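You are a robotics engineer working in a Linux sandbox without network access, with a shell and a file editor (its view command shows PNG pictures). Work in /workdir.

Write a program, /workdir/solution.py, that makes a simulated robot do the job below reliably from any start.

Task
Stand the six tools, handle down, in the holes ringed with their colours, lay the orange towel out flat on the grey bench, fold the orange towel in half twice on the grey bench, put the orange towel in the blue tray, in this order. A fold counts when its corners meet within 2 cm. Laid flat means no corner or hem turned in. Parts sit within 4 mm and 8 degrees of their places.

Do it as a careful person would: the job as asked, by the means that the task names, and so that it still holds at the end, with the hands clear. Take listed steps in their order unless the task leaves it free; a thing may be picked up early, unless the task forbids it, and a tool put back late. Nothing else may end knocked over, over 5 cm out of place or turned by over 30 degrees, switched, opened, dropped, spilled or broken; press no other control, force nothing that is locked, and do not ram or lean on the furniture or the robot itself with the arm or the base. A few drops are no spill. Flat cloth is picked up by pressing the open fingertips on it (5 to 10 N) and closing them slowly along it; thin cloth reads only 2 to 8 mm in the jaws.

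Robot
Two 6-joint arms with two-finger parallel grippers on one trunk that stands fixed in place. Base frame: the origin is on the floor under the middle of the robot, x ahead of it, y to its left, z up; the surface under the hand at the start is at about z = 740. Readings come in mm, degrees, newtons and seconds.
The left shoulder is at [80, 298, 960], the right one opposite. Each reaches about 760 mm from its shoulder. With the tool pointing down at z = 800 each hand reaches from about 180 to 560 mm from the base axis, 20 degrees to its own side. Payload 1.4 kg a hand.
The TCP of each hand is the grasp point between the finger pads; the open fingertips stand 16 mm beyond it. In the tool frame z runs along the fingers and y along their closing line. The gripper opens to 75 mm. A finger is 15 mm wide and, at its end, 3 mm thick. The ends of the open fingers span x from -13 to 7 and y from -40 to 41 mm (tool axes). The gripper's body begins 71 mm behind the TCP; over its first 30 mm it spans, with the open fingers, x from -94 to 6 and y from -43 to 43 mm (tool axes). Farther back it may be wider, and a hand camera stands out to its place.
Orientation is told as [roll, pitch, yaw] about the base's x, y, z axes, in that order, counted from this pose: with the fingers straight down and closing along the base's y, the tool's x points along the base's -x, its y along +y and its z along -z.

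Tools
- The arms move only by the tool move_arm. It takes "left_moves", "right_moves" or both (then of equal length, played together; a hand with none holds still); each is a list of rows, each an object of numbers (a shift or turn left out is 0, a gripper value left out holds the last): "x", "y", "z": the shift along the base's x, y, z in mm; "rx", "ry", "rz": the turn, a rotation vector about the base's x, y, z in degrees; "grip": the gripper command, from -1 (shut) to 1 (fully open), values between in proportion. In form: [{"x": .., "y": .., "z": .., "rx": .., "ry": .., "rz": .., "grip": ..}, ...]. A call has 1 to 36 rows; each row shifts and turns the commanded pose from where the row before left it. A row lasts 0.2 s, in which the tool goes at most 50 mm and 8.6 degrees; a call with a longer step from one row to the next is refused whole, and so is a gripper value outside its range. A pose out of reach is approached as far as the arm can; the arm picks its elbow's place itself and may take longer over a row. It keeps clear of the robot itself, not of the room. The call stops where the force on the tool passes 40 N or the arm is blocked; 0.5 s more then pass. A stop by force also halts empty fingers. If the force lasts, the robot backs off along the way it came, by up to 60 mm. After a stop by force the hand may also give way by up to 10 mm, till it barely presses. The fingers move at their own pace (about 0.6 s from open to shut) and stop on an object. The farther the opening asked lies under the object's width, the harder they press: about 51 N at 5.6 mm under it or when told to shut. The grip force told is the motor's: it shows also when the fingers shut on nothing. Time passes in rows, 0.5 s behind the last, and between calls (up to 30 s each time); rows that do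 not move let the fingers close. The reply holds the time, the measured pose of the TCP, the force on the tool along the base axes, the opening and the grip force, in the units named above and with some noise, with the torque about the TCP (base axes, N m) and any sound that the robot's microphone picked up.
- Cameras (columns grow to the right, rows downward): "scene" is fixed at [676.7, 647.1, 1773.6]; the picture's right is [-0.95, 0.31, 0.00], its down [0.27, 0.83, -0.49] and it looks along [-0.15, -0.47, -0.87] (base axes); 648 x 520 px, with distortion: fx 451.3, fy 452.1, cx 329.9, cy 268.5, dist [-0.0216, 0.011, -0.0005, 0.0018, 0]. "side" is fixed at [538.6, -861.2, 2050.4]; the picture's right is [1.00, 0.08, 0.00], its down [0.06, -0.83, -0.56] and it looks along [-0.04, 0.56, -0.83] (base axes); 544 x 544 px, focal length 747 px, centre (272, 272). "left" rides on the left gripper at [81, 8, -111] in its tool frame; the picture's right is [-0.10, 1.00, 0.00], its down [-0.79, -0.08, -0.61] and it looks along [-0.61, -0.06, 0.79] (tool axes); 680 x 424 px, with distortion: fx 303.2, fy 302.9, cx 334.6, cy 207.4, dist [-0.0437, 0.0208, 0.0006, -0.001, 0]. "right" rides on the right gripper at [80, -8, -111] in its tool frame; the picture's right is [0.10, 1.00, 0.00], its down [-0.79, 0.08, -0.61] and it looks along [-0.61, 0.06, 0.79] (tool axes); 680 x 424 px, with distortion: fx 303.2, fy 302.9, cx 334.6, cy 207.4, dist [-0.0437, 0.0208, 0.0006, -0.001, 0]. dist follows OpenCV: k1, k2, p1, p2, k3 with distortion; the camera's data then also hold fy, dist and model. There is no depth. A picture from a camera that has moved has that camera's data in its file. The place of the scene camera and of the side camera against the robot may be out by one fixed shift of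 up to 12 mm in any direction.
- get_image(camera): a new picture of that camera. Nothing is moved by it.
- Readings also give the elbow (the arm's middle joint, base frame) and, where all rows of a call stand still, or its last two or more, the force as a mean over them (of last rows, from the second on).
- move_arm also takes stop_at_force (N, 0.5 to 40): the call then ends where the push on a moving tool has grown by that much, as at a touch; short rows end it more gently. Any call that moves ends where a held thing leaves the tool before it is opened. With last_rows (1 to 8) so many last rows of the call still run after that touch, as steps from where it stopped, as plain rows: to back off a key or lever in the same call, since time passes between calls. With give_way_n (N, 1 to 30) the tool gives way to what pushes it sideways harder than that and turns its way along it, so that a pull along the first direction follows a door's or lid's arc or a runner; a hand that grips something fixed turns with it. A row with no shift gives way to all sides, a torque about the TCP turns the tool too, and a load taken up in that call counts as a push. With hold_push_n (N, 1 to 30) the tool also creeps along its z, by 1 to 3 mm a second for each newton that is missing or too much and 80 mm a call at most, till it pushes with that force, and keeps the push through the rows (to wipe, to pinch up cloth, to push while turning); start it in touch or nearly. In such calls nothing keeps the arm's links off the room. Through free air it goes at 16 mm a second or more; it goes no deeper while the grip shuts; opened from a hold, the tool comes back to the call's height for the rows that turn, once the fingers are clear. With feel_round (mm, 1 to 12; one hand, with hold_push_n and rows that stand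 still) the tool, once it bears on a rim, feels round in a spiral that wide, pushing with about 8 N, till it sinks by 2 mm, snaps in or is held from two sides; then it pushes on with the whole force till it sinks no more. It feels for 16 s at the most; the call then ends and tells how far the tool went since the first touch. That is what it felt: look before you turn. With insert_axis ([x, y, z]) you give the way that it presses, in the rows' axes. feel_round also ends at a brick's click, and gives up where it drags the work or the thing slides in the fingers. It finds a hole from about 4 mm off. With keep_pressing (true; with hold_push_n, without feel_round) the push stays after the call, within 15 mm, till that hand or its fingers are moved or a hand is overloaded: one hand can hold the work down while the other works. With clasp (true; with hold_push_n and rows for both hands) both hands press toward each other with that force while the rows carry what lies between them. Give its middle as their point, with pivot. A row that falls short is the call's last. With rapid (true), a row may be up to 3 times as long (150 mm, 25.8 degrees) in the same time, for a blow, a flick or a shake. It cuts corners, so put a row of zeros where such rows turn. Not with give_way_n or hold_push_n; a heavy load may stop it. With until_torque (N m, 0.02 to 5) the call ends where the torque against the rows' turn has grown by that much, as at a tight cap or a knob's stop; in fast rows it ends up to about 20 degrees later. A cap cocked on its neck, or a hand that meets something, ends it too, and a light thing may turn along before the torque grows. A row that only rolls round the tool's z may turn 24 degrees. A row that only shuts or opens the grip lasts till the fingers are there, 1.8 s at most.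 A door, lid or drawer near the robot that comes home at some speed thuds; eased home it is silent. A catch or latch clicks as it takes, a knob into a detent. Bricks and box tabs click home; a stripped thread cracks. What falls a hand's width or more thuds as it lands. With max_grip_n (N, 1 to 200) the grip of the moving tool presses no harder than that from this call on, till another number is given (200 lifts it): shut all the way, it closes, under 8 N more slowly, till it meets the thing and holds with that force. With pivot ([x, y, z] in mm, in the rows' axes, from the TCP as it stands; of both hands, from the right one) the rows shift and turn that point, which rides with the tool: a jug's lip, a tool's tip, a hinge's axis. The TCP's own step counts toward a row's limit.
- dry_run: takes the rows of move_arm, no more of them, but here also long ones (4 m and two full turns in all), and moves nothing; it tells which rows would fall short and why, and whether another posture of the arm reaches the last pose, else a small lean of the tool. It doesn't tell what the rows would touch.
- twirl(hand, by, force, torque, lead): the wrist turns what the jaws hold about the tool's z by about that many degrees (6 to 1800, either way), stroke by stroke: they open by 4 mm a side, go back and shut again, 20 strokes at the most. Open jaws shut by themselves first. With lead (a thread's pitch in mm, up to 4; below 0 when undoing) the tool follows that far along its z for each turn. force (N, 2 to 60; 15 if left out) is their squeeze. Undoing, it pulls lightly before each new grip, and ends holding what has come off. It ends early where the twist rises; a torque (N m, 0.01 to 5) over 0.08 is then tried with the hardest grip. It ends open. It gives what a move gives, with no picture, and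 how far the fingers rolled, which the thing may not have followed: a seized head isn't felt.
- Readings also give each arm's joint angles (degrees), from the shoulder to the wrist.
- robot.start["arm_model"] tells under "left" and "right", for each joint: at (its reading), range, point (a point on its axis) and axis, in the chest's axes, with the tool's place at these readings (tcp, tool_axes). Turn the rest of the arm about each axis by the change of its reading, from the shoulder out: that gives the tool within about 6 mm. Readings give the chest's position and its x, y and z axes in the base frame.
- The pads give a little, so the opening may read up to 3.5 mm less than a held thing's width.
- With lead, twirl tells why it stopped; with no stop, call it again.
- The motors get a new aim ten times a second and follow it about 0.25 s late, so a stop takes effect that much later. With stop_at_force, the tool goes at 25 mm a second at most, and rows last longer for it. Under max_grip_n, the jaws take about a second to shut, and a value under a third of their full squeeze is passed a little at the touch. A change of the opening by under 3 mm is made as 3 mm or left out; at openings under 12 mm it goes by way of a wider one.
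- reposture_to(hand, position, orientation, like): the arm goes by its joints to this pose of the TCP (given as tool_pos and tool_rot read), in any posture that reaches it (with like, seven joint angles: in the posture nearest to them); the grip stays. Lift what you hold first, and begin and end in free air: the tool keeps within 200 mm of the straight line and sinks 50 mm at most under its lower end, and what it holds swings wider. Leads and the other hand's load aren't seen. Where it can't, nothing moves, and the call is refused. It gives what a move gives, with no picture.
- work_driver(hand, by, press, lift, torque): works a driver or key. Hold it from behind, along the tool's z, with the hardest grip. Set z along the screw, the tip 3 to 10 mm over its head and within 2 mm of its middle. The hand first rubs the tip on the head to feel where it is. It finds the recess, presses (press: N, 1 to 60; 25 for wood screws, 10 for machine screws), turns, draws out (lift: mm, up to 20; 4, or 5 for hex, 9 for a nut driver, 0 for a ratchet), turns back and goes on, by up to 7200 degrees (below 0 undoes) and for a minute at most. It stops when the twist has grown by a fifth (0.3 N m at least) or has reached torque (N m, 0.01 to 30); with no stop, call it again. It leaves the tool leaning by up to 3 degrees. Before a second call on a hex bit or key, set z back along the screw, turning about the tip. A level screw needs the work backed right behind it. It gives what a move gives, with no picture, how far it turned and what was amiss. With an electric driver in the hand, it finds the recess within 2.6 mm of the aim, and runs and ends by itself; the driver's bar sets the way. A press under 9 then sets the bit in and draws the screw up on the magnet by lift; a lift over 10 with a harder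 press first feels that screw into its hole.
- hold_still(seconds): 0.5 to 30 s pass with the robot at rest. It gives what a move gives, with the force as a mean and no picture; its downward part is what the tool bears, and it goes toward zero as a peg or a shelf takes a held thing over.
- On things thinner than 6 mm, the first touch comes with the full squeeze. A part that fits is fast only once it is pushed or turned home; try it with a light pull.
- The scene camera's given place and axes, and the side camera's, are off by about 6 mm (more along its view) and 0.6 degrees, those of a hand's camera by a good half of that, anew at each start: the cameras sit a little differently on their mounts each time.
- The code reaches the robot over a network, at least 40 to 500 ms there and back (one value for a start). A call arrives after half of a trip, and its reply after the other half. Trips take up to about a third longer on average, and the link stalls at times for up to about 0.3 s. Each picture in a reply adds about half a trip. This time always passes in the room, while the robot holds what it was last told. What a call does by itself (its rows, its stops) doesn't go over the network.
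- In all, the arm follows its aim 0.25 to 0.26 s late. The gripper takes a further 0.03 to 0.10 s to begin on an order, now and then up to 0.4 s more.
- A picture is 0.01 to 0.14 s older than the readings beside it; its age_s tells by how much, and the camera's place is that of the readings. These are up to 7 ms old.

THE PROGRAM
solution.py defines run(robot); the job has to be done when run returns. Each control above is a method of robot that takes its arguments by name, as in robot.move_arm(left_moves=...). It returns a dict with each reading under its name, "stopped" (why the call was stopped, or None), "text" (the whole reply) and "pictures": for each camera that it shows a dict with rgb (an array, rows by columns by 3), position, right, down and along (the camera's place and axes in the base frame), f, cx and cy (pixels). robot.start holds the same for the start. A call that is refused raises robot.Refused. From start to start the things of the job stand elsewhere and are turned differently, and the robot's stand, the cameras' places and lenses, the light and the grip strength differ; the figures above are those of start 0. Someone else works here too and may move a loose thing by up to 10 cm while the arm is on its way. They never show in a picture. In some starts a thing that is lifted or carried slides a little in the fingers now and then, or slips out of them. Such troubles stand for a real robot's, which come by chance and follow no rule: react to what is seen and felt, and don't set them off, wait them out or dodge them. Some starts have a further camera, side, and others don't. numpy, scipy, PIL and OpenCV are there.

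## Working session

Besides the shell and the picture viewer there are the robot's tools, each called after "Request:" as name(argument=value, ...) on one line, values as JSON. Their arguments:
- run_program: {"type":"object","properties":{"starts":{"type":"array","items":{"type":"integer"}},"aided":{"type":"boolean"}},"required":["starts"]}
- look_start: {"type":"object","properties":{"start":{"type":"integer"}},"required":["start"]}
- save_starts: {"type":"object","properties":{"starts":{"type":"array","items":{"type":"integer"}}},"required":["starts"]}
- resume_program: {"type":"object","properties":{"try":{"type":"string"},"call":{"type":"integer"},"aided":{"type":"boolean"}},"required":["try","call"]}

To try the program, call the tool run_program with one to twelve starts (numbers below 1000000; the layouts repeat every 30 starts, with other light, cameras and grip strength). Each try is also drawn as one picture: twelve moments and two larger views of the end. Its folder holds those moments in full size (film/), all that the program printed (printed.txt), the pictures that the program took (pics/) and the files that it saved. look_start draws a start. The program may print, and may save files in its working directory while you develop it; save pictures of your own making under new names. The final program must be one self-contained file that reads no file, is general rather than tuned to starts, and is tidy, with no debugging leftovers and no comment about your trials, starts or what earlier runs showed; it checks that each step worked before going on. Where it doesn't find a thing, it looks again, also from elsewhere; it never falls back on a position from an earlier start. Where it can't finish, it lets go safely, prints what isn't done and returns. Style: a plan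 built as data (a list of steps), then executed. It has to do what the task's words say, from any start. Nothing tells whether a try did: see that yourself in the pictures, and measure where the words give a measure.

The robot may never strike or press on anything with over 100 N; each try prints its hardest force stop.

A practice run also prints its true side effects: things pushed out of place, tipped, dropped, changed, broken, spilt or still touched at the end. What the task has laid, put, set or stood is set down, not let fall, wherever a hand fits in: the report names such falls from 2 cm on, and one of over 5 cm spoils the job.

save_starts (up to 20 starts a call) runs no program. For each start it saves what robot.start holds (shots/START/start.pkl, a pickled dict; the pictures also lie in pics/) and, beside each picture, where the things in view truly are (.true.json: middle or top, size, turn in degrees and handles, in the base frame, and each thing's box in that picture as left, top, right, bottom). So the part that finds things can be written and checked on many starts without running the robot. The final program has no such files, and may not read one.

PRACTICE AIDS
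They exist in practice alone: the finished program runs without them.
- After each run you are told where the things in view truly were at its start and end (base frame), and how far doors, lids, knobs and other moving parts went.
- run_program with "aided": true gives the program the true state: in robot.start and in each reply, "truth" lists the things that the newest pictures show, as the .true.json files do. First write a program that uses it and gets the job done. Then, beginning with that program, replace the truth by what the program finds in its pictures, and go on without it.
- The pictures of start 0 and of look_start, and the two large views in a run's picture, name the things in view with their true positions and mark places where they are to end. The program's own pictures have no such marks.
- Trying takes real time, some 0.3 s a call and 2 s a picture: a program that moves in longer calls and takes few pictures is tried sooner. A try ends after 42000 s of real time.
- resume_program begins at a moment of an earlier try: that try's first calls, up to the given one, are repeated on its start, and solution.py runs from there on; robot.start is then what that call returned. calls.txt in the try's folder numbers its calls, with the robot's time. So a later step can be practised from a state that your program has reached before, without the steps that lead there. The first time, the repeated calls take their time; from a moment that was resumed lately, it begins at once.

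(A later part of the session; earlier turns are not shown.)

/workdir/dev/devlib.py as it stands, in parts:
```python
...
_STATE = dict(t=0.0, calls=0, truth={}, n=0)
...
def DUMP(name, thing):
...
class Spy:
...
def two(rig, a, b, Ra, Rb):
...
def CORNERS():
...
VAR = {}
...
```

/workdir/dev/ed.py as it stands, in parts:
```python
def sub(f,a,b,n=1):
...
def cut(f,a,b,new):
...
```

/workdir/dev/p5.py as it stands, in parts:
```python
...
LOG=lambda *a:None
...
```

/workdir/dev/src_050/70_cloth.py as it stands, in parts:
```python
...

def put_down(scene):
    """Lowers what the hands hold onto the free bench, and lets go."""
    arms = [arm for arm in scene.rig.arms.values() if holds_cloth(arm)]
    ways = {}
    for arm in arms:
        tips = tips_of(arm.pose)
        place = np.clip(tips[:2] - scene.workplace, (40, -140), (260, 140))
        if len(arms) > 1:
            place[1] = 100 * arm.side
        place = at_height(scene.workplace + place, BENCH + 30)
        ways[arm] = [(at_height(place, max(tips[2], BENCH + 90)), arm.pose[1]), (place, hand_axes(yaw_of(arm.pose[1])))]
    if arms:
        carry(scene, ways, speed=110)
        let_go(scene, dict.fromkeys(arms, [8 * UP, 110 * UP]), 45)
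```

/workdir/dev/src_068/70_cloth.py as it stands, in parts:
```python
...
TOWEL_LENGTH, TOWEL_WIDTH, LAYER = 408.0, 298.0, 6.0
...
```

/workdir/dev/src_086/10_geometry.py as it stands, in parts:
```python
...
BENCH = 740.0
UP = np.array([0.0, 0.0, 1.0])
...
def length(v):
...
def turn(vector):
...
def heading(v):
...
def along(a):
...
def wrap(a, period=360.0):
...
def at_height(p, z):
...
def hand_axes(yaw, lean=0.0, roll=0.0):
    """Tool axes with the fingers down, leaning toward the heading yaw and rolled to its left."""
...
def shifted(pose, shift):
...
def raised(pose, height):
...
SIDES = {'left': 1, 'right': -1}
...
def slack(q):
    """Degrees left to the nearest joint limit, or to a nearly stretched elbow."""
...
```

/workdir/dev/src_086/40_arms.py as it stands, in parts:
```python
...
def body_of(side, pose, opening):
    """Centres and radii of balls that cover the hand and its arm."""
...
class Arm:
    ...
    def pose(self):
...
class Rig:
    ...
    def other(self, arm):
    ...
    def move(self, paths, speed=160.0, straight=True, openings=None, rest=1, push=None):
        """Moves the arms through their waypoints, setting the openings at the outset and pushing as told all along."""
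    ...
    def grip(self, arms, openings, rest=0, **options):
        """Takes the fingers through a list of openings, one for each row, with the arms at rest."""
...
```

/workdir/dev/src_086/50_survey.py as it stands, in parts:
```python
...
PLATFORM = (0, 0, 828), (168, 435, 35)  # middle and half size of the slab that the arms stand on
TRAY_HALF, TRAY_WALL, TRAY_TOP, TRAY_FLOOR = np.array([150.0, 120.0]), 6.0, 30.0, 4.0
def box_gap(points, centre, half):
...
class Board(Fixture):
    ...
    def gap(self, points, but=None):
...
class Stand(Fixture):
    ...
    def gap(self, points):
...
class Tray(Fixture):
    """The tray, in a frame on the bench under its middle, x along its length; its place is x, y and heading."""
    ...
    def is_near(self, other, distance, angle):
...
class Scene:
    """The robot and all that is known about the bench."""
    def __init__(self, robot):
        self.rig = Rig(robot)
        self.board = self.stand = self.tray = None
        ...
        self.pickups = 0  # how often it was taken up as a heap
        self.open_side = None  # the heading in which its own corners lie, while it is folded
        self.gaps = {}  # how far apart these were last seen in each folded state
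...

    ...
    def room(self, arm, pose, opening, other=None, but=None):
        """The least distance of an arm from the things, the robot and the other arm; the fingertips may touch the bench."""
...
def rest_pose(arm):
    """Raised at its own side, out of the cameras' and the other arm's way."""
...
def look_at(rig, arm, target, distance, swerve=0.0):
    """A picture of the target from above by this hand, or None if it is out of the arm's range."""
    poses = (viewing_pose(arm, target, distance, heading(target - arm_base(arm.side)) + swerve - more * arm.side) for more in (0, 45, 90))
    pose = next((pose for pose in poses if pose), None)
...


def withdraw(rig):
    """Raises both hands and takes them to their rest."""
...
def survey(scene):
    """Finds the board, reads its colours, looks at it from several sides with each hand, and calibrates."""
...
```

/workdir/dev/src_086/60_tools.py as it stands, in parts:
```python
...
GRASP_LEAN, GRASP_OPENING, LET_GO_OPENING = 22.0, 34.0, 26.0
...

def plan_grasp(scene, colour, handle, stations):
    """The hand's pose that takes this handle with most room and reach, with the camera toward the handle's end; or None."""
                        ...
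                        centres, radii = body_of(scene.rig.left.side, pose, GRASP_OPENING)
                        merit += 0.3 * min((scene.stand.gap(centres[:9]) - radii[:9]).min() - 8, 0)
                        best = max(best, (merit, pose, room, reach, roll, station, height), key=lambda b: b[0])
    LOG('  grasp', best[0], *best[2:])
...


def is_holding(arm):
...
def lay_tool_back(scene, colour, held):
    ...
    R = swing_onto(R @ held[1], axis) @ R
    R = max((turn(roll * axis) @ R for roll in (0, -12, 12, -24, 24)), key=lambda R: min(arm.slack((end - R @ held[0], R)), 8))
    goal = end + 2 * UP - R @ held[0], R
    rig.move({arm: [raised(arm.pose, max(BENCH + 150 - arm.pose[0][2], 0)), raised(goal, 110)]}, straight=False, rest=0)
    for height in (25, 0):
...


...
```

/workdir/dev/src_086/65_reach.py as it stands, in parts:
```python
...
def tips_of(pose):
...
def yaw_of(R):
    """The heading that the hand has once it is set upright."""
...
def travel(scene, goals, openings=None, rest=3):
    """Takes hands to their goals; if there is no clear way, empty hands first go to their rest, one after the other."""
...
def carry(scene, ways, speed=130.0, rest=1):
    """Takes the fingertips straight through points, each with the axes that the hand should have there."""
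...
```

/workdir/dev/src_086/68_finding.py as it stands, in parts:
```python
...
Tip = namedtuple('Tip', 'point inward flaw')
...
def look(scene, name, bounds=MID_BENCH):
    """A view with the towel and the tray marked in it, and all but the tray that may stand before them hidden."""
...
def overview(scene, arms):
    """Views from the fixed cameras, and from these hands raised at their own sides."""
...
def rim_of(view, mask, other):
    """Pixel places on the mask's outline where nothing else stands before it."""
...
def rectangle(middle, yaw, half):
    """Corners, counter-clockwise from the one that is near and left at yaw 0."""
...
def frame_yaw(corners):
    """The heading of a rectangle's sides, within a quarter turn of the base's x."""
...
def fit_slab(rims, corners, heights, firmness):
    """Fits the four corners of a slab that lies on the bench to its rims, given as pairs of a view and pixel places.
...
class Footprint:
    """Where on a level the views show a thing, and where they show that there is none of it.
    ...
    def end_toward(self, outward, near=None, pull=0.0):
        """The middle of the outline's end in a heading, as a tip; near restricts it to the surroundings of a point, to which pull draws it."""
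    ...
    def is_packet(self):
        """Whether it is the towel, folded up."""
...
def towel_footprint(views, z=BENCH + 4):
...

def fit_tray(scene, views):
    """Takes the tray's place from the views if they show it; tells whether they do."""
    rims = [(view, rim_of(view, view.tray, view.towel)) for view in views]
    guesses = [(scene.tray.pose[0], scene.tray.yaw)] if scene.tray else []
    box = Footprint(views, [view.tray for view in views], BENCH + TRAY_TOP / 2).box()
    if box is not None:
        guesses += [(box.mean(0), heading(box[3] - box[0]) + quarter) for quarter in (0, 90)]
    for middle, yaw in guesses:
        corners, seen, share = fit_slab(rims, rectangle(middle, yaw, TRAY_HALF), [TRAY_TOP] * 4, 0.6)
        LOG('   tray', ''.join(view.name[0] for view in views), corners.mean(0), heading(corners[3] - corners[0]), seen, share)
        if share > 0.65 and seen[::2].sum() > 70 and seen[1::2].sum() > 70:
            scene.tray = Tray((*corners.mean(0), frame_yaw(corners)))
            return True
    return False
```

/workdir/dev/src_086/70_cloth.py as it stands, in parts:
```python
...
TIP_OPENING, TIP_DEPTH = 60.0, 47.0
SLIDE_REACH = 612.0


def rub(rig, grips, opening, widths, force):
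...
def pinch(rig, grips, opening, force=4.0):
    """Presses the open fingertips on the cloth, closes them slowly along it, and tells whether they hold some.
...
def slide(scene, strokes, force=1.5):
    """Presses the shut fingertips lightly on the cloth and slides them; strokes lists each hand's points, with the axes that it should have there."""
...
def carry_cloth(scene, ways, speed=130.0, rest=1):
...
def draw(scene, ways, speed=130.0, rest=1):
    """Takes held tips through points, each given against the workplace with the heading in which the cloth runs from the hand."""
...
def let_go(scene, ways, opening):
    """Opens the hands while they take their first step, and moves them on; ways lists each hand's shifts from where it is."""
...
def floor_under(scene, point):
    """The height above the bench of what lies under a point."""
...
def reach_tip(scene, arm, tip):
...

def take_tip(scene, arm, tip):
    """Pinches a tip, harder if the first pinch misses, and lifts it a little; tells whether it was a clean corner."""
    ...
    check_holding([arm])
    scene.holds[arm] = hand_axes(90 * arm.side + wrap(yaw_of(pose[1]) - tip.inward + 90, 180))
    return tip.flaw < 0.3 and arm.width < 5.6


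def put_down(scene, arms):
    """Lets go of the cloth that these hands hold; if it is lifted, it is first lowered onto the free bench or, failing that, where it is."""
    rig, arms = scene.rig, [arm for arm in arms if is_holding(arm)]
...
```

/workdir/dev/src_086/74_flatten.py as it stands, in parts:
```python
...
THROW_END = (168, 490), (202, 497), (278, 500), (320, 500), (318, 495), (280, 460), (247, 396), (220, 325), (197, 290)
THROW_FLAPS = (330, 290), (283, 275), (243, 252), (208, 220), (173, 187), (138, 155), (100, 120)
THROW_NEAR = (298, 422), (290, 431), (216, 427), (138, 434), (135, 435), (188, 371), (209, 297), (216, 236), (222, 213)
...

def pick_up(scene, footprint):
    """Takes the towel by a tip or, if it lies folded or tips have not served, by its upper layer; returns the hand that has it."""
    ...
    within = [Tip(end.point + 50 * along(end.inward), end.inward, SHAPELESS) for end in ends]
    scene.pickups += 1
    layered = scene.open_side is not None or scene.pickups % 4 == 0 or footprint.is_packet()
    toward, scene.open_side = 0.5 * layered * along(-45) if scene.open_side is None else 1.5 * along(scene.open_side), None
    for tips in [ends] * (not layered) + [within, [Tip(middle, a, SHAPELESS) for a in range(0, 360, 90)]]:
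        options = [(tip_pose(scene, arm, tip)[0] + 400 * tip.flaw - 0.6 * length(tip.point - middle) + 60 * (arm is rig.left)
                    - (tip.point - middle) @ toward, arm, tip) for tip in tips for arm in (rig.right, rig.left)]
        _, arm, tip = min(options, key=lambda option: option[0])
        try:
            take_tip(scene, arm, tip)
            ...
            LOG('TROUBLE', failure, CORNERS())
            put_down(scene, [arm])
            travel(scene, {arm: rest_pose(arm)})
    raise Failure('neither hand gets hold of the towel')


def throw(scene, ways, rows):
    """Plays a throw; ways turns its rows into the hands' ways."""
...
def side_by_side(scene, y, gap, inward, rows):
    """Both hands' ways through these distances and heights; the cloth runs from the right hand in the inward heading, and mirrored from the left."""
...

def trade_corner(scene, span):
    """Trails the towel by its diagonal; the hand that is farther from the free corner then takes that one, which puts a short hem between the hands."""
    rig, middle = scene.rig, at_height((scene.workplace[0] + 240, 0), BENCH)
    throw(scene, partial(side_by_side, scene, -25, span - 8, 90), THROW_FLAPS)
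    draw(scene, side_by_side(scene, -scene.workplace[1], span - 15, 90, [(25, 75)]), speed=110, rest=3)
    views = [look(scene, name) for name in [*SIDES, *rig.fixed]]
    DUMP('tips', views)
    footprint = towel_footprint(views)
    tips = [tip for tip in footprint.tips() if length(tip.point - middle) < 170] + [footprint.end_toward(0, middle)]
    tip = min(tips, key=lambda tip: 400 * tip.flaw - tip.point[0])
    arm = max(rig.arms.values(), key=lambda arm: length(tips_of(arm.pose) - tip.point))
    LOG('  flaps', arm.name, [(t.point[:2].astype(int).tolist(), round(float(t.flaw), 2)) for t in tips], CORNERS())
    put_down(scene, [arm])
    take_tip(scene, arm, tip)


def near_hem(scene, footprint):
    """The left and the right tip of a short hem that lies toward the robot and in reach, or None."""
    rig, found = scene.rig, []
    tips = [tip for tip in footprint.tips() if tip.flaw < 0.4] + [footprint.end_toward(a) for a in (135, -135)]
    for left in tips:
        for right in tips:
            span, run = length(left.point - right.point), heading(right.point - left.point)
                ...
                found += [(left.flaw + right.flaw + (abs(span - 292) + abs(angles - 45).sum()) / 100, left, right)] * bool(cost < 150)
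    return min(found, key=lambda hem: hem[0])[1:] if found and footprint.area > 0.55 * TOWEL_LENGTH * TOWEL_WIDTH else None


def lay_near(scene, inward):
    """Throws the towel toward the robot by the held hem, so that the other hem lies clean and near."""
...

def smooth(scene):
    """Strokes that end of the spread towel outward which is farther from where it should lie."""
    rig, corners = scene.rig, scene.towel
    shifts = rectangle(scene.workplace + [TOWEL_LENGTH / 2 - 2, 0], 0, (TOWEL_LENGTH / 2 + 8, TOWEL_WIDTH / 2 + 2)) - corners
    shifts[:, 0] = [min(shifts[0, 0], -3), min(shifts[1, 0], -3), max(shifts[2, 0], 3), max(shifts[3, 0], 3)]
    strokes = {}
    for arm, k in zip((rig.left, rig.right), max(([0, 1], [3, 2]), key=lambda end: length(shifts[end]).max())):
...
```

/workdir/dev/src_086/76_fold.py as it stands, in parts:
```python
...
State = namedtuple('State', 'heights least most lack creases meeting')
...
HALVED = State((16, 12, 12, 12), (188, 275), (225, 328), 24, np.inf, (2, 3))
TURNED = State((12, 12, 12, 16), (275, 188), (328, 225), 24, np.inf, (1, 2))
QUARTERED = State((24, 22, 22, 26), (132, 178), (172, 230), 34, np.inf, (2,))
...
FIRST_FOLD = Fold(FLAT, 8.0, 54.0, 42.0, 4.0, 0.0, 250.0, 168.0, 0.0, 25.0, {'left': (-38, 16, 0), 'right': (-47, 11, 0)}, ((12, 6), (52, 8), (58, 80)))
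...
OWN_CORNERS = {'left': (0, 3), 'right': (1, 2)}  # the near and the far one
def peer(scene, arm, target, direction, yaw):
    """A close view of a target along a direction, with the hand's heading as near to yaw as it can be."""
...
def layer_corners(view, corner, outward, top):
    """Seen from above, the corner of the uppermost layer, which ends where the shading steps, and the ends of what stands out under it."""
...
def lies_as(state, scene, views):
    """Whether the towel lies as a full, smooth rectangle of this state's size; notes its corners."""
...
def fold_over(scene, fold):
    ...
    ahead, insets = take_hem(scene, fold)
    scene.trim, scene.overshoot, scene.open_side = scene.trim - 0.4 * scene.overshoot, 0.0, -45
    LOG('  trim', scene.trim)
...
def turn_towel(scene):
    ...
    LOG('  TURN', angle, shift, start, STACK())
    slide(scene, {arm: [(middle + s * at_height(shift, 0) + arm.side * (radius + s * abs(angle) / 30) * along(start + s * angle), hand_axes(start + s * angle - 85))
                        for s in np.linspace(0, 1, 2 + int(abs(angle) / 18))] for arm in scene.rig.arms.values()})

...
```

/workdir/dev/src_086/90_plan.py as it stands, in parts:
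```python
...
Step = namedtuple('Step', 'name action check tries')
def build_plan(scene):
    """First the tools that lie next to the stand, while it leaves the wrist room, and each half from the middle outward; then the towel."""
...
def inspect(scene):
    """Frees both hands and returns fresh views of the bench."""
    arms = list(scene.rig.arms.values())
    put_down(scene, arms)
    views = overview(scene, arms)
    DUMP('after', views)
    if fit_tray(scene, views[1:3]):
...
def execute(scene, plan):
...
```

```bash
cd /workdir/dev; cat > /tmp/e.py <<'EOF'
from ed import *
# C: room to the platform
sub('60_tools.py', """                        merit += 0.3 * min((scene.stand.gap(centres[:9]) - radii[:9]).min() - 8, 0)
""", """                        merit += 0.3 * min((scene.stand.gap(centres[:9]) - radii[:9]).min() - 8, 0) + 0.4 * min(platform_room(scene.rig.left, pose) - 12, 0)
""")
sub('60_tools.py', "def plan_grasp(", '''def platform_room(arm, pose):
    centres, radii = body_of(arm.side, pose, GRASP_OPENING)
    return (box_gap(centres, *PLATFORM) - radii).min()


def plan_grasp(''')
sub('60_tools.py', """    R = max((turn(roll * axis) @ R for roll in (0, -12, 12, -24, 24)), key=lambda R: min(arm.slack((end - R @ held[0], R)), 8))
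    goal = end + 2 * UP - R @ held[0], R
""", """    goal = max(((end + 2 * UP - R @ held[0], R) for R in [turn(roll * axis) @ R for roll in (0, -12, 12, -24, 24)]),
               key=lambda pose: min(arm.slack(pose), platform_room(arm, pose), 8))
""")
sub('50_survey.py', "for more in (0, 45, 90))", "for more in (0, 45, 90, -45, -90))")
# B: a new guess at the tray needs two opposite walls
cut('68_finding.py', "def fit_tray(", None, '''def fit_tray(scene, views):
    """Takes the tray's place from the views if they show it; tells whether they do.

    Unless it stands about as it did, two opposite walls have to tell its length from its width."""
    rims = [(view, rim_of(view, view.tray, view.towel)) for view in views]
    guesses = [(scene.tray.pose[0], scene.tray.yaw)] if scene.tray else []
    box = Footprint(views, [view.tray for view in views], BENCH + TRAY_TOP / 2).box()
    if box is not None:
        guesses += [(box.mean(0), heading(box[3] - box[0]) + quarter) for quarter in (0, 90)]
    for middle, yaw in guesses:
        corners, seen, share = fit_slab(rims, rectangle(middle, yaw, TRAY_HALF), [TRAY_TOP] * 4, 0.6)
        LOG('   tray', ''.join(view.name[0] for view in views), corners.mean(0), heading(corners[3] - corners[0]), seen, share)
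        tray = Tray((*corners.mean(0), frame_yaw(corners)))
        sure = np.minimum(seen[:2], seen[2:]).max() > 20 or scene.tray and tray.is_near(scene.tray, 130, 35)
        if sure and share > 0.65 and seen[::2].sum() > 70 and seen[1::2].sum() > 70:
            scene.tray = tray
            return True
    return False
''')
# A: put down
cut('70_cloth.py', "def put_down(", None, '''def put_down(scene):
    """Lets go of any cloth; if it is lifted, it is first hung over the middle of the bench and lowered there or, failing that, where it is."""
    rig = scene.rig
    arms = [arm for arm in rig.arms.values() if is_holding(arm)]
    if not arms:
        return
    both, ways = len(arms) == 2, {}
    for arm in arms:
        place, R = at_height(scene.workplace + [205, 135 * arm.side * both], BENCH + 30), hand_axes(yaw_of(arm.pose[1]))
        ways[arm] = [(place + (270 if both else 400) * UP, R), (place, R)]
    try:
        if max(tips_of(arm.pose)[2] for arm in arms) > BENCH + 35:
            if not both:
                travel(scene, {rig.other(arms[0]): rest_pose(rig.other(arms[0]))}, rest=0)
            carry(scene, ways, speed=110)
        let_go(scene, dict.fromkeys(arms, [8 * UP, 110 * UP]), 45)
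    except Failure as failure:
        LOG('TROUBLE put down', failure)
        drops = {arm: next((drop for drop in range(5, 500, 5) if scene.room(arm, raised(arm.pose, -drop), 45) < 20), 5) - 5 for arm in arms}
        rig.move({arm: [raised(arm.pose, -drop)] for arm, drop in drops.items()}, speed=80)
        rig.grip(arms, [45] * 3)
''')
sub('74_flatten.py', """            put_down(scene, [arm])
            travel(""", """            put_down(scene)
            travel(""")
sub('74_flatten.py', "            put_down(scene, arms)\n", "            put_down(scene)\n")
sub('90_plan.py', """    arms = list(scene.rig.arms.values())
    put_down(scene, arms)
    views = overview(scene, arms)
""", """    put_down(scene)
    views = overview(scene, scene.rig.arms.values())
""")
cut('74_flatten.py', "def trade_corner(", "def near_hem(", '''def trade_corner(scene, span):
    """Trails the towel by its diagonal; the hand that is farther from the free corner then takes that one, which puts a short hem between the hands."""
    rig, middle = scene.rig, at_height((scene.workplace[0] + 215, 0), BENCH)
    for _ in range(3):
        flaps = VAR['rng'].integers(2) if 'rng' in VAR else 0
        throw(scene, partial(side_by_side, scene, -25, span - 8, 90), THROW_FLAPS[flaps])
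        draw(scene, side_by_side(scene, -scene.workplace[1], span - 15, 90, [(55, 75)]), speed=110, rest=3)
        views = [look(scene, name) for name in [*SIDES, *rig.fixed]]
        DUMP('tips', views)
        footprint = towel_footprint(views)
        tips = [tip for tip in footprint.tips() if length(tip.point - middle) < 190] + [footprint.end_toward(0, middle)]
        tip = min(tips, key=lambda tip: 400 * tip.flaw - tip.point[0])
        LOG('  flaps', flaps, scene.workplace, [(t.point[:2].astype(int).tolist(), round(float(t.flaw), 2)) for t in tips], CORNERS())
        if tip.flaw < 0.3 and tip.point[0] > middle[0] - 10:
            break
    arm = max(rig.arms.values(), key=lambda arm: length(tips_of(arm.pose) - tip.point))
    carry(scene, {arm: [(at_height(scene.workplace + [110, 135 * arm.side], BENCH + 30), hand_axes(yaw_of(arm.pose[1])))]}, speed=110)
    let_go(scene, {arm: [8 * UP, 110 * UP]}, 45)
    take_tip(scene, arm, tip)


''')
sub('74_flatten.py', "THROW_FLAPS = (330, 290), (283, 275), (243, 252), (208, 220), (173, 187), (138, 155), (100, 120)",
 "THROW_FLAPS = [((330, 290), (285, 275), (248, 252), (216, 220), (186, 187), (156, 155), (125, 120)), ((330, 290), (310, 255), (270, 225), (225, 200), (180, 172), (135, 140), (95, 105))]")
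EOF
PYTHONPATH=. python3 /tmp/e.py; cat src/10_geometry.py | head -80; grep -n "TURN\|pressed\|slid" /workdir/runs/086_start218/log.txt | cut -c1-260 | head -40
```

```text
import re
from collections import namedtuple
from functools import lru_cache, partial

import cv2
import numpy as np
from scipy.ndimage import gaussian_filter1d
from scipy.optimize import least_squares, linear_sum_assignment
from scipy.spatial.distance import cdist
from scipy.spatial.transform import Rotation

# Lengths are in mm and angles in degrees.

BENCH = 740.0
UP = np.array([0.0, 0.0, 1.0])


class Failure(Exception):
    """A step could not be done."""


TROUBLES = Failure, ValueError  # the fits raise the second where pictures give them too little to go on


# ---------------------------------------------------------------- geometry

def unit(v):
    v = np.asarray(v, float)
    return v / (np.linalg.norm(v, axis=-1, keepdims=True) + 1e-12)


def length(v):
    return np.linalg.norm(v, axis=-1)


def turn(vector):
    return cv2.Rodrigues(np.radians(np.asarray(vector, float)))[0]


def turn_of(R):
    return Rotation.from_matrix(R).as_rotvec(degrees=True)


def rx(a):
    return turn([a, 0, 0])


def ry(a):
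    return turn([0, a, 0])


def rz(a):
    return turn([0, 0, a])


def heading(v):
    return np.degrees(np.arctan2(v[1], v[0]))


def along(a):
    return np.array([np.cos(np.radians(a)), np.sin(np.radians(a)), 0.0])


def wrap(a, period=360.0):
    return (a + period / 2) % period - period / 2


def at_height(p, z):
    return np.array([p[0], p[1], z], float)


def hand_axes(yaw, lean=0.0, roll=0.0):
    """Tool axes with the fingers down, leaning toward the heading yaw and rolled to its left."""
    return rz(yaw) @ rx(roll) @ ry(180 - lean)


def nudged(pose, x):
    """A pose shifted by x[:3] and turned about its own origin by x[3:6]."""
    return pose[0] + x[:3], turn(x[3:6]) @ pose[1]

277: 651.8 #359   pressed 1.5 l [-2.3 -0.4 -2.2] [ 0.3 -0.2  3.1] r [-3.3 -3.3 -4.9] [ 0.3 -0.3  1.4] | [[245,-225,743],[254,58,743],[611,78,743],[636,-217,743]] 0.91
278: 653.9 #360   slid l miss [2.5 9.  0.4] [-6.5  4.5  1.9] r miss [ 6.2 -4.8  1.1] [-7.6 -1.3  0.7] | [[243,-219,743],[253,71,743],[665,52,743],[639,-241,743]] 0.99
279: 655.3 #361   slid l miss [ 0.3  8.4 -0.7] [ 5.2 -4.9  1.2] r miss [-2.7  1.4 -0.3] [-4.8 -0.8  0.7] | [[243,-219,743],[254,72,743],[666,53,743],[639,-241,743]] 0.99
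289: 672.8 #371   pressed 1.5 l [-0.2  3.1 -1.3] [ 1.9 -1.5  0.8] r [-7.2  0.7 -7.1] [-0.1  0.   1.5] | [[243,-219,743],[254,72,743],[665,52,743],[640,-241,743]] 0.99
290: 674.6 #372   slid l miss [2.2 8.6 0.5] [ 5.4 -5.7  1.1] r miss [6.5 5.6 1.4] [-6.4 -2.1  1.4] | [[246,-222,743],[255,70,743],[666,54,743],[661,-232,743]] 1.0
291: 676.0 #373   slid l miss [-0.9 -0.1  0.5] [ 5.5 -5.6  1.4] r miss [-1.3 -3.2  0.9] [-6.5 -2.   1.3] | [[255,-227,743],[257,65,743],[668,64,743],[670,-223,743]] 1.0
465:1027.2 #547   pressed 1.5 l [-2.   1.6 -3.2] [-0.3  0.4  2.9] r [-7.5 -2.  -4.2] [-0.9 -0.1  1.3] | [[274,-228,753],[264,58,743],[634,107,743],[684,-182,743]] 0.97
466:1029.2 #548   slid l miss [ 2.1  2.7 -0.2] [-5.6  3.7  1.9] r miss [ 5.5 -6.9  3.8] [6.  2.4 0.6] | [[274,-228,753],[264,58,743],[657,70,743],[680,-225,743]] 0.99
467:1030.6 #549   slid l miss [ 1.   2.9 -1.2] [ 4.2 -2.8  1. ] r miss [1.7 4.3 1.2] [-7.  -1.   0.6] | [[274,-228,753],[264,58,743],[657,70,743],[679,-225,743]] 0.99
477:1044.9 #558   pressed 1.5 l [ 0.5  1.2 -0.6] [ 0.3 -0.4  4.9] r [-4.1 -2.6 -2.8] [0.1 0.2 1.9] | [[274,-228,755],[263,58,743],[662,69,743],[679,-225,743]] 0.99
478:1046.7 #559   slid l miss [-5.6  0.9 -1.7] [ 3.  -2.3  1. ] r miss [-0.6  2.7 -1.3] [ 2.8  0.4 -1.1] | [[255,-230,749],[258,60,743],[663,67,743],[671,-229,743]] 1.0
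479:1048.0 #560   slid l miss [-0.   1.6 -1.8] [ 3.5 -2.2  0.4] r miss [ 0.5  0.6 -1.4] [-1.6 -1.9  1.2] | [[255,-230,748],[253,60,743],[658,69,743],[669,-226,743]] 1.0
523:1107.9 #599   TURN -95.9 [ 21.6 -17.3] 124.34 | [[487.0,77.0,743.0],[477.0,87.0,758.0],[495.0,-218.0,743.0],[484.0,-201.0,750.0]]
526:1120.3 #603   pressed 1.5 l [-2.4 -0.1 -2.2] [-0.1 -0.6  2.1] r [-2.3 -1.5 -3.3] [-0.7 -0.2  1.5] | [[484,-201,750],[477,87,758],[487,77,743],[495,-218,743]] 0.52
527:1122.1 #604   slid l miss [ 2.6  3.7 -0.2] [-3.8  1.8  1.4] r miss [ 3.8 -2.3  3.6] [3.8 1.8 0.1] | [[449,-224,750],[512,57,757],[519,46,743],[456,-242,743]] 0.52
528:1124.1 #605   slid l miss [0.6 1.7 0.3] [-4.4  2.2  1.3] r miss [ 0.2 -0.4  2.4] [3.5 1.6 0.2] | [[412,-240,750],[549,14,757],[553,1,743],[414,-260,743]] 0.53
529:1126.1 #606   slid l miss [ 0.9  1.7 -0.1] [-5.9  3.1  1. ] r miss [0.9 0.4 1.2] [ 3.2  1.5 -0. ] | [[372,-242,750],[572,-31,757],[572,-45,743],[370,-261,743]] 0.53
530:1128.0 #607   slid l miss [-2.2 -1.5 -0.1] [-5.8  4.   0.8] r miss [-0.5  4.9 -1.4] [ 3.3  0.1 -0.3] | [[357,-237,750],[588,-64,757],[586,-77,743],[352,-256,743]] 0.52
531:1130.2 #608   slid l miss [  3.5 -10.4   2.2] [ 4.8 -3.   2.1] r miss [-1.   1.8 -0.6] [ 3.1  0.2 -0.1] | [[349,-234,750],[598,-89,756],[594,-102,743],[342,-252,743]] 0.52
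532:1132.4 #609   slid l miss [-2.2 -2.4  1.2] [-5.4  4.8  1.5] r miss [ 1.2  0.3 -1.5] [ 3.1  0.7 -0.8] | [[331,-233,750],[605,-145,756],[598,-157,743],[320,-249,743]] 0.52
540:1139.4 #615   TURN -18.57 [-23.8  22.3] 50.68 | [[598.0,-158.0,743.0],[605.0,-146.0,756.0],[320.0,-249.0,743.0],[331.0,-233.0,750.0]]
543:1150.2 #619   pressed 1.5 l [-1.6  2.  -4.2] [ 6.2 -4.2  1.7] r [-4.2 -0.8 -0.2] [-0.1  0.5  1.7] | [[331,-233,750],[605,-146,757],[598,-158,743],[320,-249,743]] 0.52
544:1152.0 #620   slid l miss [ 1.4 -2.6  0.5] [ 5.1 -3.6  2.1] r miss [ 1.7  5.3 -2.3] [ 3.1  0.3 -1.1] | [[331,-233,750],[605,-146,757],[598,-158,743],[320,-249,743]] 0.52
545:1154.0 #621   slid l miss [-10.    6.2  -1.5] [-1.7  2.1  1.2] r miss [ 1.   0.7 -2.2] [ 2.8  0.6 -1.6] | [[331,-233,750],[605,-147,757],[598,-159,743],[320,-249,743]] 0.52
553:1162.1 #627   TURN -18.49 [-24.5  22.2] 50.61 | [[598.0,-159.0,743.0],[605.0,-147.0,757.0],[320.0,-249.0,743.0],[331.0,-233.0,750.0]]
556:1172.9 #631   pressed 1.5 l [-3.5  2.1 -4.8] [-0.8  0.7  2.2] r [-3.8 -1.4 -0.7] [ 0.1 -0.2  1.4] | [[331,-233,750],[605,-147,757],[598,-159,743],[320,-249,743]] 0.52
557:1174.7 #632   slid l miss [ 0.3 -1.8 -1.6] [ 4.3 -2.8  0.7] r miss [ 2.4  2.8 -1.5] [ 2.9  0.3 -1.4] | [[327,-231,750],[605,-147,757],[598,-159,743],[317,-247,743]] 0.52
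558:1176.7 #633   slid l miss [-0.3 -4.4 -1.5] [ 1.6 -0.8  0.9] r miss [ 0.5  1.3 -2.2] [ 3.   0.6 -1.3] | [[327,-231,750],[605,-147,757],[598,-159,743],[317,-247,743]] 0.52
559:1178.0 #634   slid l miss [-4.2  4.2 -0.8] [-4.6  4.   1.1] r miss [-5.7 -1.1 -3.2] [-2.3 -1.3  1.2] | [[327,-231,750],[606,-149,757],[599,-161,743],[316,-247,743]] 0.52
560:1179.4 #635   slid l miss [-3.7  4.3 -2. ] [ 2.9 -1.7  0.5] r miss [ 5.9  2.9 -2. ] [ 2.6  0.  -1.5] | [[327,-231,750],[606,-149,757],[599,-161,743],[316,-247,743]] 0.52
568:1187.3 #641   TURN -17.83 [-23.3  21.9] 49.98 | [[599.0,-161.0,743.0],[605.0,-148.0,757.0],[316.0,-247.0,743.0],[327.0,-231.0,750.0]]
571:1198.7 #645   pressed 1.5 l [-3.4  1.4 -5.2] [0.1 0.1 2.5] r [-2.2 -1.2  0.1] [-0.1 -0.2  1.7] | [[327,-231,750],[605,-148,757],[599,-160,743],[316,-247,743]] 0.52
572:1201.2 #646   slid l miss [-3.  -2.9 -0.6] [ 4.5 -3.2  2.3] r miss [ 2.4  3.  -1.7] [ 2.4  0.4 -1.9] | [[327,-231,750],[605,-148,757],[599,-160,743],[316,-247,743]] 0.52
```

```bash
cd /workdir; cat dev/s2.py; python3 dev/s2.py 086 | cut -c1-230
```

```text
import sys,re,glob,numpy as np,json
np.set_printoptions(precision=0,suppress=True,linewidth=200)
num=lambda s:np.array([float(x) for x in re.findall(r'-?\d+\.?\d*',s)])
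I=lambda a:str(np.round(a).astype(int).tolist()).replace(' ','')
for which in (1,2):
  print('FOLD',which)
  for run in sys.argv[1:]:
   for d in sorted(glob.glob(f'/workdir/runs/{run}_start*'),key=lambda d:int(d.split('start')[-1])):
    step=None; var=''
    for l in open(d+'/log.txt'):
        m=re.match(r'\s*([\d.]+) #(\d+)\s+(\S+)(.*)',l)
        if not m: continue
        t,n,key,rest=m.groups()
        if key=='STEP': step=1 if rest.endswith('in half') else 2 if rest.endswith('again') else None; got={}
        if key=='FOLDVAR': var=rest
        if step!=which: continue
        if key in('held','down'): h,c=rest.split('|'); got[key]=num(h),np.array(json.loads(c))
        if key in('DONE','NOT') and 'down' in got:
            C=np.array(json.loads(rest.split('| ')[-1])); h=got['held'][0]; v,D=got['down']
            tl=np.append(v[0:2]+v[2:4],0); tr=np.append(v[6:8]+v[8:10],0)
            s='%s %s %s held L%s %.1f R%s %.1f miss L%s R%s gap %d>%d'%(d.split('/')[-1].replace('_start',':'),var,key[0],I(h[:2]),h[3],I(h[4:6]),h[7],I(v[2:4]),I(v[8:10]),v[12],v[13])
            if which==1: s+=' | down A%s B%s | end A%s B%s'%(I(D[1]-[*D[0,:2],740]),I(D[3]-[*D[2,:2],740]),I(C[1]-[*C[0,:2],740]),I(C[3]-[*C[2,:2],740]))
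            else: s+=' | down B2%s B1%s | end A2%s B2%s B1%s'%(I(D[3]-[*D[0,:2],740]),I(D[2]-[*D[0,:2],740]),I(C[1,:2]-C[0,:2]),I(C[3]-[*C[0,:2],740]),I(C[2]-[*C[0,:2],740]))
            print(s)
FOLD 1
086:210  D held L[19,-26] 4.2 R[23,19] 6.5 miss L[-1,0] R[0,0] gap 241>253 | down A[-38,6,19] B[-41,19,44] | end A[2,7,12] B[-4,11,9]
086:210  N held L[22,-20] 3.6 R[21,22] 4.7 miss L[0,-2] R[2,2] gap 242>255 | down A[-36,-4,40] B[-40,18,27] | end A[10,5,8] B[6,16,23]
086:210  N held L[23,-18] 4.4 R[22,21] 4.2 miss L[0,-1] R[-2,1] gap 249>261 | down A[-39,11,19] B[-43,12,21] | end A[-51,10,13] B[-44,10,17]
086:210  D held L[20,-28] 3.9 R[19,24] 4.7 miss L[0,-1] R[0,1] gap 232>246 | down A[-45,5,21] B[-44,24,36] | end A[-26,3,26] B[-2,19,9]
086:212  D held L[21,-23] 4.0 R[16,20] 5.0 miss L[0,-4] R[1,2] gap 239>257 | down A[-47,-5,34] B[-44,24,23] | end A[9,-10,8] B[-2,17,23]
086:213  D held L[23,-25] 7.4 R[20,25] 8.6 miss L[1,-3] R[1,2] gap 230>251 | down A[-39,4,45] B[-43,23,27] | end A[15,3,3] B[7,16,23]
086:213  N held L[25,-21] 4.7 R[18,23] 6.2 miss L[1,-1] R[0,1] gap 243>256 | down A[-44,13,17] B[-38,28,33] | end A[-16,12,24] B[1,18,10]
086:213  N held L[23,-20] 6.2 R[19,22] 5.1 miss L[0,-2] R[0,1] gap 248>255 | down A[-36,13,21] B[-45,25,44] | end A[0,12,13] B[14,17,7]
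086:213  D held L[23,-29] 4.7 R[22,25] 4.3 miss L[2,-2] R[1,1] gap 225>245 | down A[-21,-2,40] B[-39,17,32] | end A[9,1,8] B[-1,10,25]
086:213  D held L[25,-23] 4.3 R[24,21] 4.3 miss L[1,-2] R[0,1] gap 242>255 | down A[-42,8,21] B[-38,26,43] | end A[-2,9,10] B[4,13,8]
086:215  N held L[23,-26] 4.2 R[25,23] 4.2 miss L[0,-2] R[-1,2] gap 232>252 | down A[-41,8,17] B[-41,24,43] | end A[-16,7,26] B[7,14,8]
086:215  D held L[26,-22] 7.5 R[26,25] 6.2 miss L[0,-2] R[1,2] gap 236>256 | down A[-40,11,19] B[-43,18,25] | end A[-4,13,15] B[-5,20,23]
086:216  N held L[20,-25] 6.0 R[23,26] 3.6 miss L[-1,0] R[-1,0] gap 234>245 | down A[-35,5,36] B[-47,41,46] | end A[-2,6,17] B[4,22,8]
086:216  N held L[23,-20] 4.0 R[25,20] 4.0 miss L[2,-2] R[0,1] gap 242>257 | down A[-40,11,18] B[-45,28,51] | end A[-2,12,11] B[11,18,4]
086:216  N held L[23,-26] 5.2 R[24,21] 4.0 miss L[1,-2] R[2,3] gap 233>248 | down A[-45,8,20] B[-38,19,22] | end A[-10,12,14] B[7,21,22]
086:216  D held L[18,-24] 4.0 R[22,22] 4.0 miss L[0,0] R[2,2] gap 236>251 | down A[-35,5,23] B[-43,25,47] | end A[3,6,11] B[3,13,9]
086:217  D held L[21,-23] 6.4 R[25,25] 4.2 miss L[1,-2] R[-2,-1] gap 237>250 | down A[-41,6,23] B[-47,25,35] | end A[0,11,13] B[-6,17,11]
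086:218  N held L[21,-23] 4.5 R[18,23] 4.2 miss L[0,-3] R[-1,2] gap 241>254 | down A[-40,2,20] B[-48,8,44] | end A[-4,1,24] B[14,16,8]
086:218  D held L[21,-25] 3.8 R[18,20] 3.8 miss L[2,-4] R[0,2] gap 235>252 | down A[-45,3,31] B[-45,16,34] | end A[-10,10,18] B[-11,17,10]
086:220  N held L[23,-23] 7.0 R[19,26] 5.0 miss L[1,0] R[1,-1] gap 231>242 | down A[-38,8,44] B[-39,29,22] | end A[1,17,6] B[23,25,19]
086:220  N held L[28,-25] 4.4 R[23,24] 4.1 miss L[1,-2] R[3,3] gap 234>245 | down A[-35,11,45] B[-43,33,28] | end A[-1,17,6] B[20,27,17]
086:220  N held L[25,-20] 6.4 R[22,22] 4.8 miss L[1,-2] R[1,2] gap 240>252 | down A[-27,15,27] B[-46,25,22] | end A[1,14,15] B[3,22,22]
086:220  D held L[24,-20] 3.8 R[20,23] 4.2 miss L[-1,-1] R[2,0] gap 233>247 | down A[-37,10,37] B[-39,20,24] | end A[-6,14,5] B[0,18,22]
086:223  N held L[23,-24] 4.5 R[20,23] 4.1 miss L[1,-3] R[0,0] gap 232>251 | down A[-40,5,33] B[-44,27,51] | end A[-4,12,8] B[8,18,7]
086:223  N held L[23,-22] 6.8 R[22,25] 4.0 miss L[1,-1] R[1,1] gap 234>253 | down A[-42,5,41] B[-43,21,20] | end A[-16,14,6] B[-5,22,24]
086:223  N held L[22,-21] 4.3 R[22,26] 5.0 miss L[1,-2] R[0,1] gap 236>251 | down A[-37,-1,39] B[-47,26,36] | end A[-1,13,6] B[10,20,4]
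086:223  N held L[24,-20] 4.1 R[21,22] 3.1 miss L[0,-1] R[0,1] gap 240>256 | down A[-35,4,33] B[-36,43,45] | end A[0,3,8] B[5,21,8]
086:223  D held L[26,-21] 5.0 R[20,23] 9.0 miss L[0,-2] R[0,2] gap 241>254 | down A[-35,3,30] B[-43,23,33] | end A[2,4,8] B[-2,13,9]
086:226  N held L[25,-25] 4.6 R[25,23] 3.5 miss L[0,-2] R[1,2] gap 237>249 | down A[-48,-5,42] B[-51,18,44] | end A[-8,-20,42] B[-97,16,21]
086:228  N held L[24,-19] 4.3 R[20,22] 6.5 miss L[2,-3] R[1,1] gap 242>253 | down A[-40,15,20] B[-47,28,45] | end A[-3,15,12] B[11,20,4]
086:228  N held L[24,-22] 5.9 R[20,21] 4.0 miss L[0,-2] R[0,0] gap 244>254 | down A[-35,8,26] B[-45,17,19] | end A[-2,9,19] B[10,18,18]
086:228  N held L[23,-26] 4.0 R[14,22] 4.7 miss L[1,0] R[0,-1] gap 240>247 | down A[-44,5,24] B[-37,15,35] | end A[-19,5,26] B[-6,17,13]
086:228  N held L[24,-27] 3.8 R[15,21] 4.0 miss L[2,-2] R[1,0] gap 232>247 | down A[-43,12,22] B[-42,18,23] | end A[-20,9,28] B[-2,17,19]
086:228  D held L[23,-23] 4.3 R[18,23] 5.0 miss L[1,-2] R[1,2] gap 241>252 | down A[-39,14,17] B[-30,35,36] | end A[-13,12,24] B[-4,21,9]
FOLD 2
086:210  D held L[41,-24] 11.4 R[42,21] 8.6 miss L[-1,1] R[0,2] gap 153>161 | down B2[-39,8,57] B1[-49,0,28] | end A2[7,-3] B2[13,3,21] B1[-4,-4,23]
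086:210  D held L[42,-31] 12.5 R[38,22] 5.7 miss L[-1,-2] R[0,2] gap 148>156 | down B2[-37,15,42] B1[-40,7,33] | end A2[5,19] B2[-5,9,30] B1[-26,-5,18]
086:212  D held L[45,-28] 7.6 R[38,22] 6.8 miss L[0,0] R[-1,0] gap 153>139 | down B2[-45,7,60] B1[-55,7,30] | end A2[-7,-12] B2[-5,-2,14] B1[-21,-2,32]
086:213  N held L[44,-24] 10.9 R[40,23] 8.2 miss L[1,-2] R[0,2] gap 132>140 | down B2[-36,-14,65] B1[-53,-6,32] | end A2[6,-15] B2[7,-18,8] B1[-12,-14,29]
086:213  N held L[42,-27] 7.4 R[43,24] 11.7 miss L[0,-2] R[1,1] gap 146>144 | down B2[-41,26,61] B1[-52,11,31] | end A2[0,-9] B2[8,2,18] B1[-17,8,32]
086:213  D held L[45,-24] 11.3 R[43,25] 12.5 miss L[1,-2] R[0,1] gap 141>149 | down B2[-44,4,37] B1[-51,4,30] | end A2[8,3] B2[5,-2,23] B1[-11,-1,22]
086:215  D held L[46,-28] 12.8 R[46,22] 8.2 miss L[1,-1] R[0,1] gap 145>153 | down B2[-24,8,53] B1[-36,10,28] | end A2[13,2] B2[13,6,14] B1[4,4,26]
086:216  D held L[43,-27] 11.8 R[40,25] 8.0 miss L[-1,-1] R[2,2] gap 143>151 | down B2[-30,6,64] B1[-40,7,31] | end A2[7,-3] B2[21,-1,21] B1[-2,0,33]
086:217  D held L[41,-24] 12.0 R[42,24] 7.8 miss L[0,-1] R[1,1] gap 146>154 | down B2[-24,10,53] B1[-35,8,25] | end A2[11,-1] B2[12,6,20] B1[8,2,26]
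086:220  D held L[49,-25] 9.4 R[41,26] 6.1 miss L[1,-1] R[0,2] gap 145>148 | down B2[-16,20,55] B1[-25,22,31] | end A2[16,3] B2[20,7,10] B1[3,11,32]
086:223  D held L[46,-27] 8.5 R[42,28] 8.1 miss L[0,-2] R[1,1] gap 143>151 | down B2[-31,23,60] B1[-41,15,30] | end A2[4,-3] B2[12,12,21] B1[-7,7,30]
086:228  D held L[42,-26] 8.3 R[42,24] 7.6 miss L[6,-2] R[0,1] gap 133>141 | down B2[-26,7,49] B1[-34,11,29] | end A2[10,3] B2[16,1,20] B1[1,14,36]
```

```bash
cd /workdir/dev; cat > /tmp/e.py <<'EOF'
from ed import *
sub('70_cloth.py', """    scene.holds[arm] = hand_axes(90 * arm.side + wrap(yaw_of(pose[1]) - tip.inward + 90, 180))
    return tip.flaw < 0.3 and arm.width < 5.6
""", """    note_hold(scene, arm, pose, tip.inward)
    return tip.flaw < 0.3 and arm.width < ONE_LAYER
""")
sub('70_cloth.py', "def take_tip(", '''def note_hold(scene, arm, pose, inward):
    scene.holds[arm] = hand_axes(90 * arm.side + wrap(yaw_of(pose[1]) - inward + 90, 180))


def take_tip(''')
sub('70_cloth.py', "SLIDE_REACH = 612.0\n", "SLIDE_REACH = 612.0\nONE_LAYER = 5.6  # the most that a single layer reads in the jaws\n")
sub('74_flatten.py', "def pick_up(", '''def peel(scene, corners, layers):
    """Takes the uppermost of so many layers by its corners, each given by its place and the heading outward.

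    The fingers pass over the layers under it; they are set lower if they catch nothing, and higher if they catch two."""
    rig, poses, inwards = scene.rig, {}, {}
    kind = VAR.get('peel', 'diag26')
    for arm, (corner, outward) in corners.items():
        top = BENCH + floor_under(scene, at_height(corner, BENCH)) + LAYER * layers + 1
        view = peer(scene, arm, at_height(corner, top), -UP, outward + 180)
        corner = layer_corners(view, corner, outward, top)[0] if view else corner
        inwards[arm] = outward + 180
        point = at_height(corner, BENCH)
        if kind == 'across':
            point = point + 24 * along(outward + 180 + 45 * arm.side); inwards[arm] -= 45 * arm.side
        if kind == 'top':
            point = point + 22 * along(inwards[arm])
        h = VAR['rng'].choice([-7, -5, -3]) if 'rng' in VAR else -5
        poses[arm] = raised(reach_tip(scene, arm, Tip(point, inwards[arm], 0)), LAYER * layers + h)
        LOG('  PEEL', kind, layers, arm.name, corner, outward, h, yaw_of(poses[arm][1]), CORNERS())
    follow = {'diag8': 8, 'top': 0}.get(kind, 24)
    travel(scene, {arm: raised(pose, 45) for arm, pose in poses.items()}, dict.fromkeys(poses, TIP_OPENING), rest=0)
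    todo = poses
    for n in range(5):
        pinch(rig, {arm: (pose, shifted(pose, follow * along(inwards[arm]))) for arm, pose in todo.items()}, TIP_OPENING, 0.3)
        LOG('  PEELED', n, *[x for arm, pose in todo.items() for x in (arm.name, tips_of(pose)[2] - BENCH, tips_of(arm.pose)[2] - BENCH, arm.width)], CORNERS())
        missed = {arm: pose for arm, pose in todo.items() if not 1 < arm.width < ONE_LAYER}
        todo = {arm: raised(pose, 3 if is_holding(arm) else -3) for arm, pose in missed.items()}
        if not missed or n == 4:
            break
        rig.move({arm: [raised(pose, 4)] for arm, pose in missed.items()}, speed=50, openings=dict.fromkeys(missed, TIP_OPENING), rest=2)
    carry_cloth(scene, {arm: [(tips_of(arm.pose) + 45 * UP + 20 * along(inwards[arm]), pose[1])] for arm, pose in poses.items()})
    if 'rng' in VAR: rig.look(next(iter(poses)).name)
    LOG('  LIFTED', *[x for arm in poses for x in (arm.name, tips_of(arm.pose), arm.width)], CORNERS())
    for arm, pose in poses.items():
        note_hold(scene, arm, pose, inwards[arm])


def unfold(scene):
    """Takes the halved towel by the corners of its upper layer, and throws it open."""
    yaw, scene.open_side = frame_yaw(scene.towel), None
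    peel(scene, {arm: (scene.towel[OWN_CORNERS[arm.name][1]], yaw + 45 * arm.side) for arm in scene.rig.arms.values()}, 2)
    lay_near(scene, 160)


def pick_up(''')
sub('74_flatten.py', """    scene.pickups += 1
    layered = scene.open_side is not None or scene.pickups % 4 == 0 or footprint.is_packet()
    toward, scene.open_side = 0.5 * layered * along(-45) if scene.open_side is None else 1.5 * along(scene.open_side), None
""", """    scene.pickups += 1
    open_side, scene.open_side = scene.open_side, None
    if open_side is not None and footprint.is_packet():
        peel(scene, {rig.right: (footprint.end_toward(open_side).point, open_side)}, 4 if footprint.area < 0.4 * TOWEL_LENGTH * TOWEL_WIDTH else 2)
        return rig.right
    layered = open_side is not None or scene.pickups % 4 == 0 or footprint.is_packet()
    toward = 0.5 * layered * along(-45) if open_side is None else 1.5 * along(open_side)
""")
sub('74_flatten.py', """                smooth(scene)
                continue
""", """                smooth(scene)
                continue
            if scene.open_side is not None and lies_as(DOUBLED, scene, views):
                unfold(scene)
                continue
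""")
sub('74_flatten.py', "footprint.area > 0.55 *", "footprint.area > 0.58 *")
sub('76_fold.py', "TURNED = State(", "DOUBLED = State(HALVED.heights, (170, 265), (250, 345), 40, np.inf, ())\nTURNED = State(")
sub('76_fold.py', """    slide(scene, {arm: [(middle + s""", """    scene.turns += 1
    slide(scene, {arm: [(middle + s""")
sub('76_fold.py', "for s in np.linspace(0, 1, 2 + int(abs(angle) / 18))] for arm in scene.rig.arms.values()})", "for s in np.linspace(0, 1, 2 + int(abs(angle) / 18))] for arm in scene.rig.arms.values()}, 1.5 * scene.turns)")
sub('76_fold.py', "scene.trim, scene.overshoot, scene.open_side = scene.trim - 0.4 * scene.overshoot, 0.0, -45", "scene.trim, scene.overshoot, scene.open_side, scene.turns = scene.trim - 0.4 * scene.overshoot, 0.0, -45, 0")
sub('50_survey.py', "        self.open_side = None  #", "        self.turns = 0  # how often it was slid round since it was folded\n        self.open_side = None  #")
EOF
PYTHONPATH=. python3 /tmp/e.py; cat > t15.py <<'EOF'
MAIN_VAR = {}
TIME_LIMIT = 1500.0
PATIENCE = (0, 1), (70, 70)
RELEASES = [((12, 6), (52, 8), (58, 80)), ((12, 3), (56, -2), (62, 80))]
def run(robot):
    robot = Spy(robot)
    scene = Scene(robot); rig = scene.rig
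    survey(scene)
    r = np.random.default_rng(int(abs(robot.start['left_tool_pos'][0] * 10 + robot.start['right_tool_pos'][1] * 1000)))
    VAR.update(rng=r)
    k, j = int(r.integers(4)), int(r.integers(2))
    plan = build_plan(scene)[6:11]
    while _STATE['t'] < 1350:
        k += 1; j += 1
        VAR['peel'] = ['diag8', 'diag26', 'across', 'top'][k % 4]
        depth = int(r.choice([2, 2, 2, 2, 4, 5]))
        LOG('FOLDVAR', 'R%d' % (j % 2)); LOG('CYCLE', VAR['peel'], depth)
        plan[1] = plan[1]._replace(action=partial(fold_over, fold=FIRST_FOLD._replace(release=RELEASES[j % 2])))
        LOG('LEFT', [s.name for s in execute(scene, [Step('', lambda s: None, None, 1)] + [s._replace(tries=3 if 'turn' in s.name else 1) for s in plan[:depth]])])
    withdraw(rig)
EOF
./build.sh dev/t15.py; cat f1.py | head -60
```

```text
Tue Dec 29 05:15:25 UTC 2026
exec(open('/workdir/dev/env.py').read())
from layouts import things
def scene_of(s):
    class R:
        start=load(f'/workdir/shots/{s}/start.pkl')
        def get_image(self,camera): return {'pictures':{camera:self.start['pictures'][camera]}}
    sc=Scene(R()); d=things(s); b=d['tool board']
    pose=level_pose(b['centre'],b['yaw']+90)
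    sc.board=Board(pose,dict(zip(COLOURS,range(6)))); sc.board.lying={}; sc.stand=Stand(pose,dict(zip(COLOURS,range(6)))); sc.stand.filled=set(COLOURS)
    return sc,d
def tint(v):
    im=v.rgb[...,::-1].copy()
    im[v.free==0]=(im[v.free==0]*0.5+[60,0,60]).astype(np.uint8)
    for m,c in ((v.towel,(0,255,0)),(v.tray,(0,255,255))):
        cv2.drawContours(im,cv2.findContours(m.astype(np.uint8),cv2.RETR_LIST,1)[0],-1,c,1)
    return im
if __name__=='__main__':
    ims=[]
    for s in range(20):
        sc,d=scene_of(s); t=time.time()
        views=[look(sc,n) for n in ('scene','right')]
        L0=LOG; LOG=(lambda *a:None) if s not in (0,3,5,10) else LOG
        ok=fit_tray(sc,views[:1]); LOG=L0
        tr=d['blue tray']; A=np.array(d['orange towel']['own_corners'][2])
        tips=sorted(towel_footprint(views[:1]).tips(),key=lambda t:t.flaw)
        print(s,ok and (sc.tray.pose[0]-tr.get('centre',tr.get('top')))[:2],ok and round(wrap(sc.tray.yaw-tr['yaw']-90,180),1),[((t.point-A)[:2].astype(int).tolist(),int(t.inward),round(float(t.flaw),2)) for t in tips[:3]],round(time.time()-t,1))
        ims.append(tint(views[0]))
    mont(ims,'/workdir/dev/m.png',5,0.6)
```

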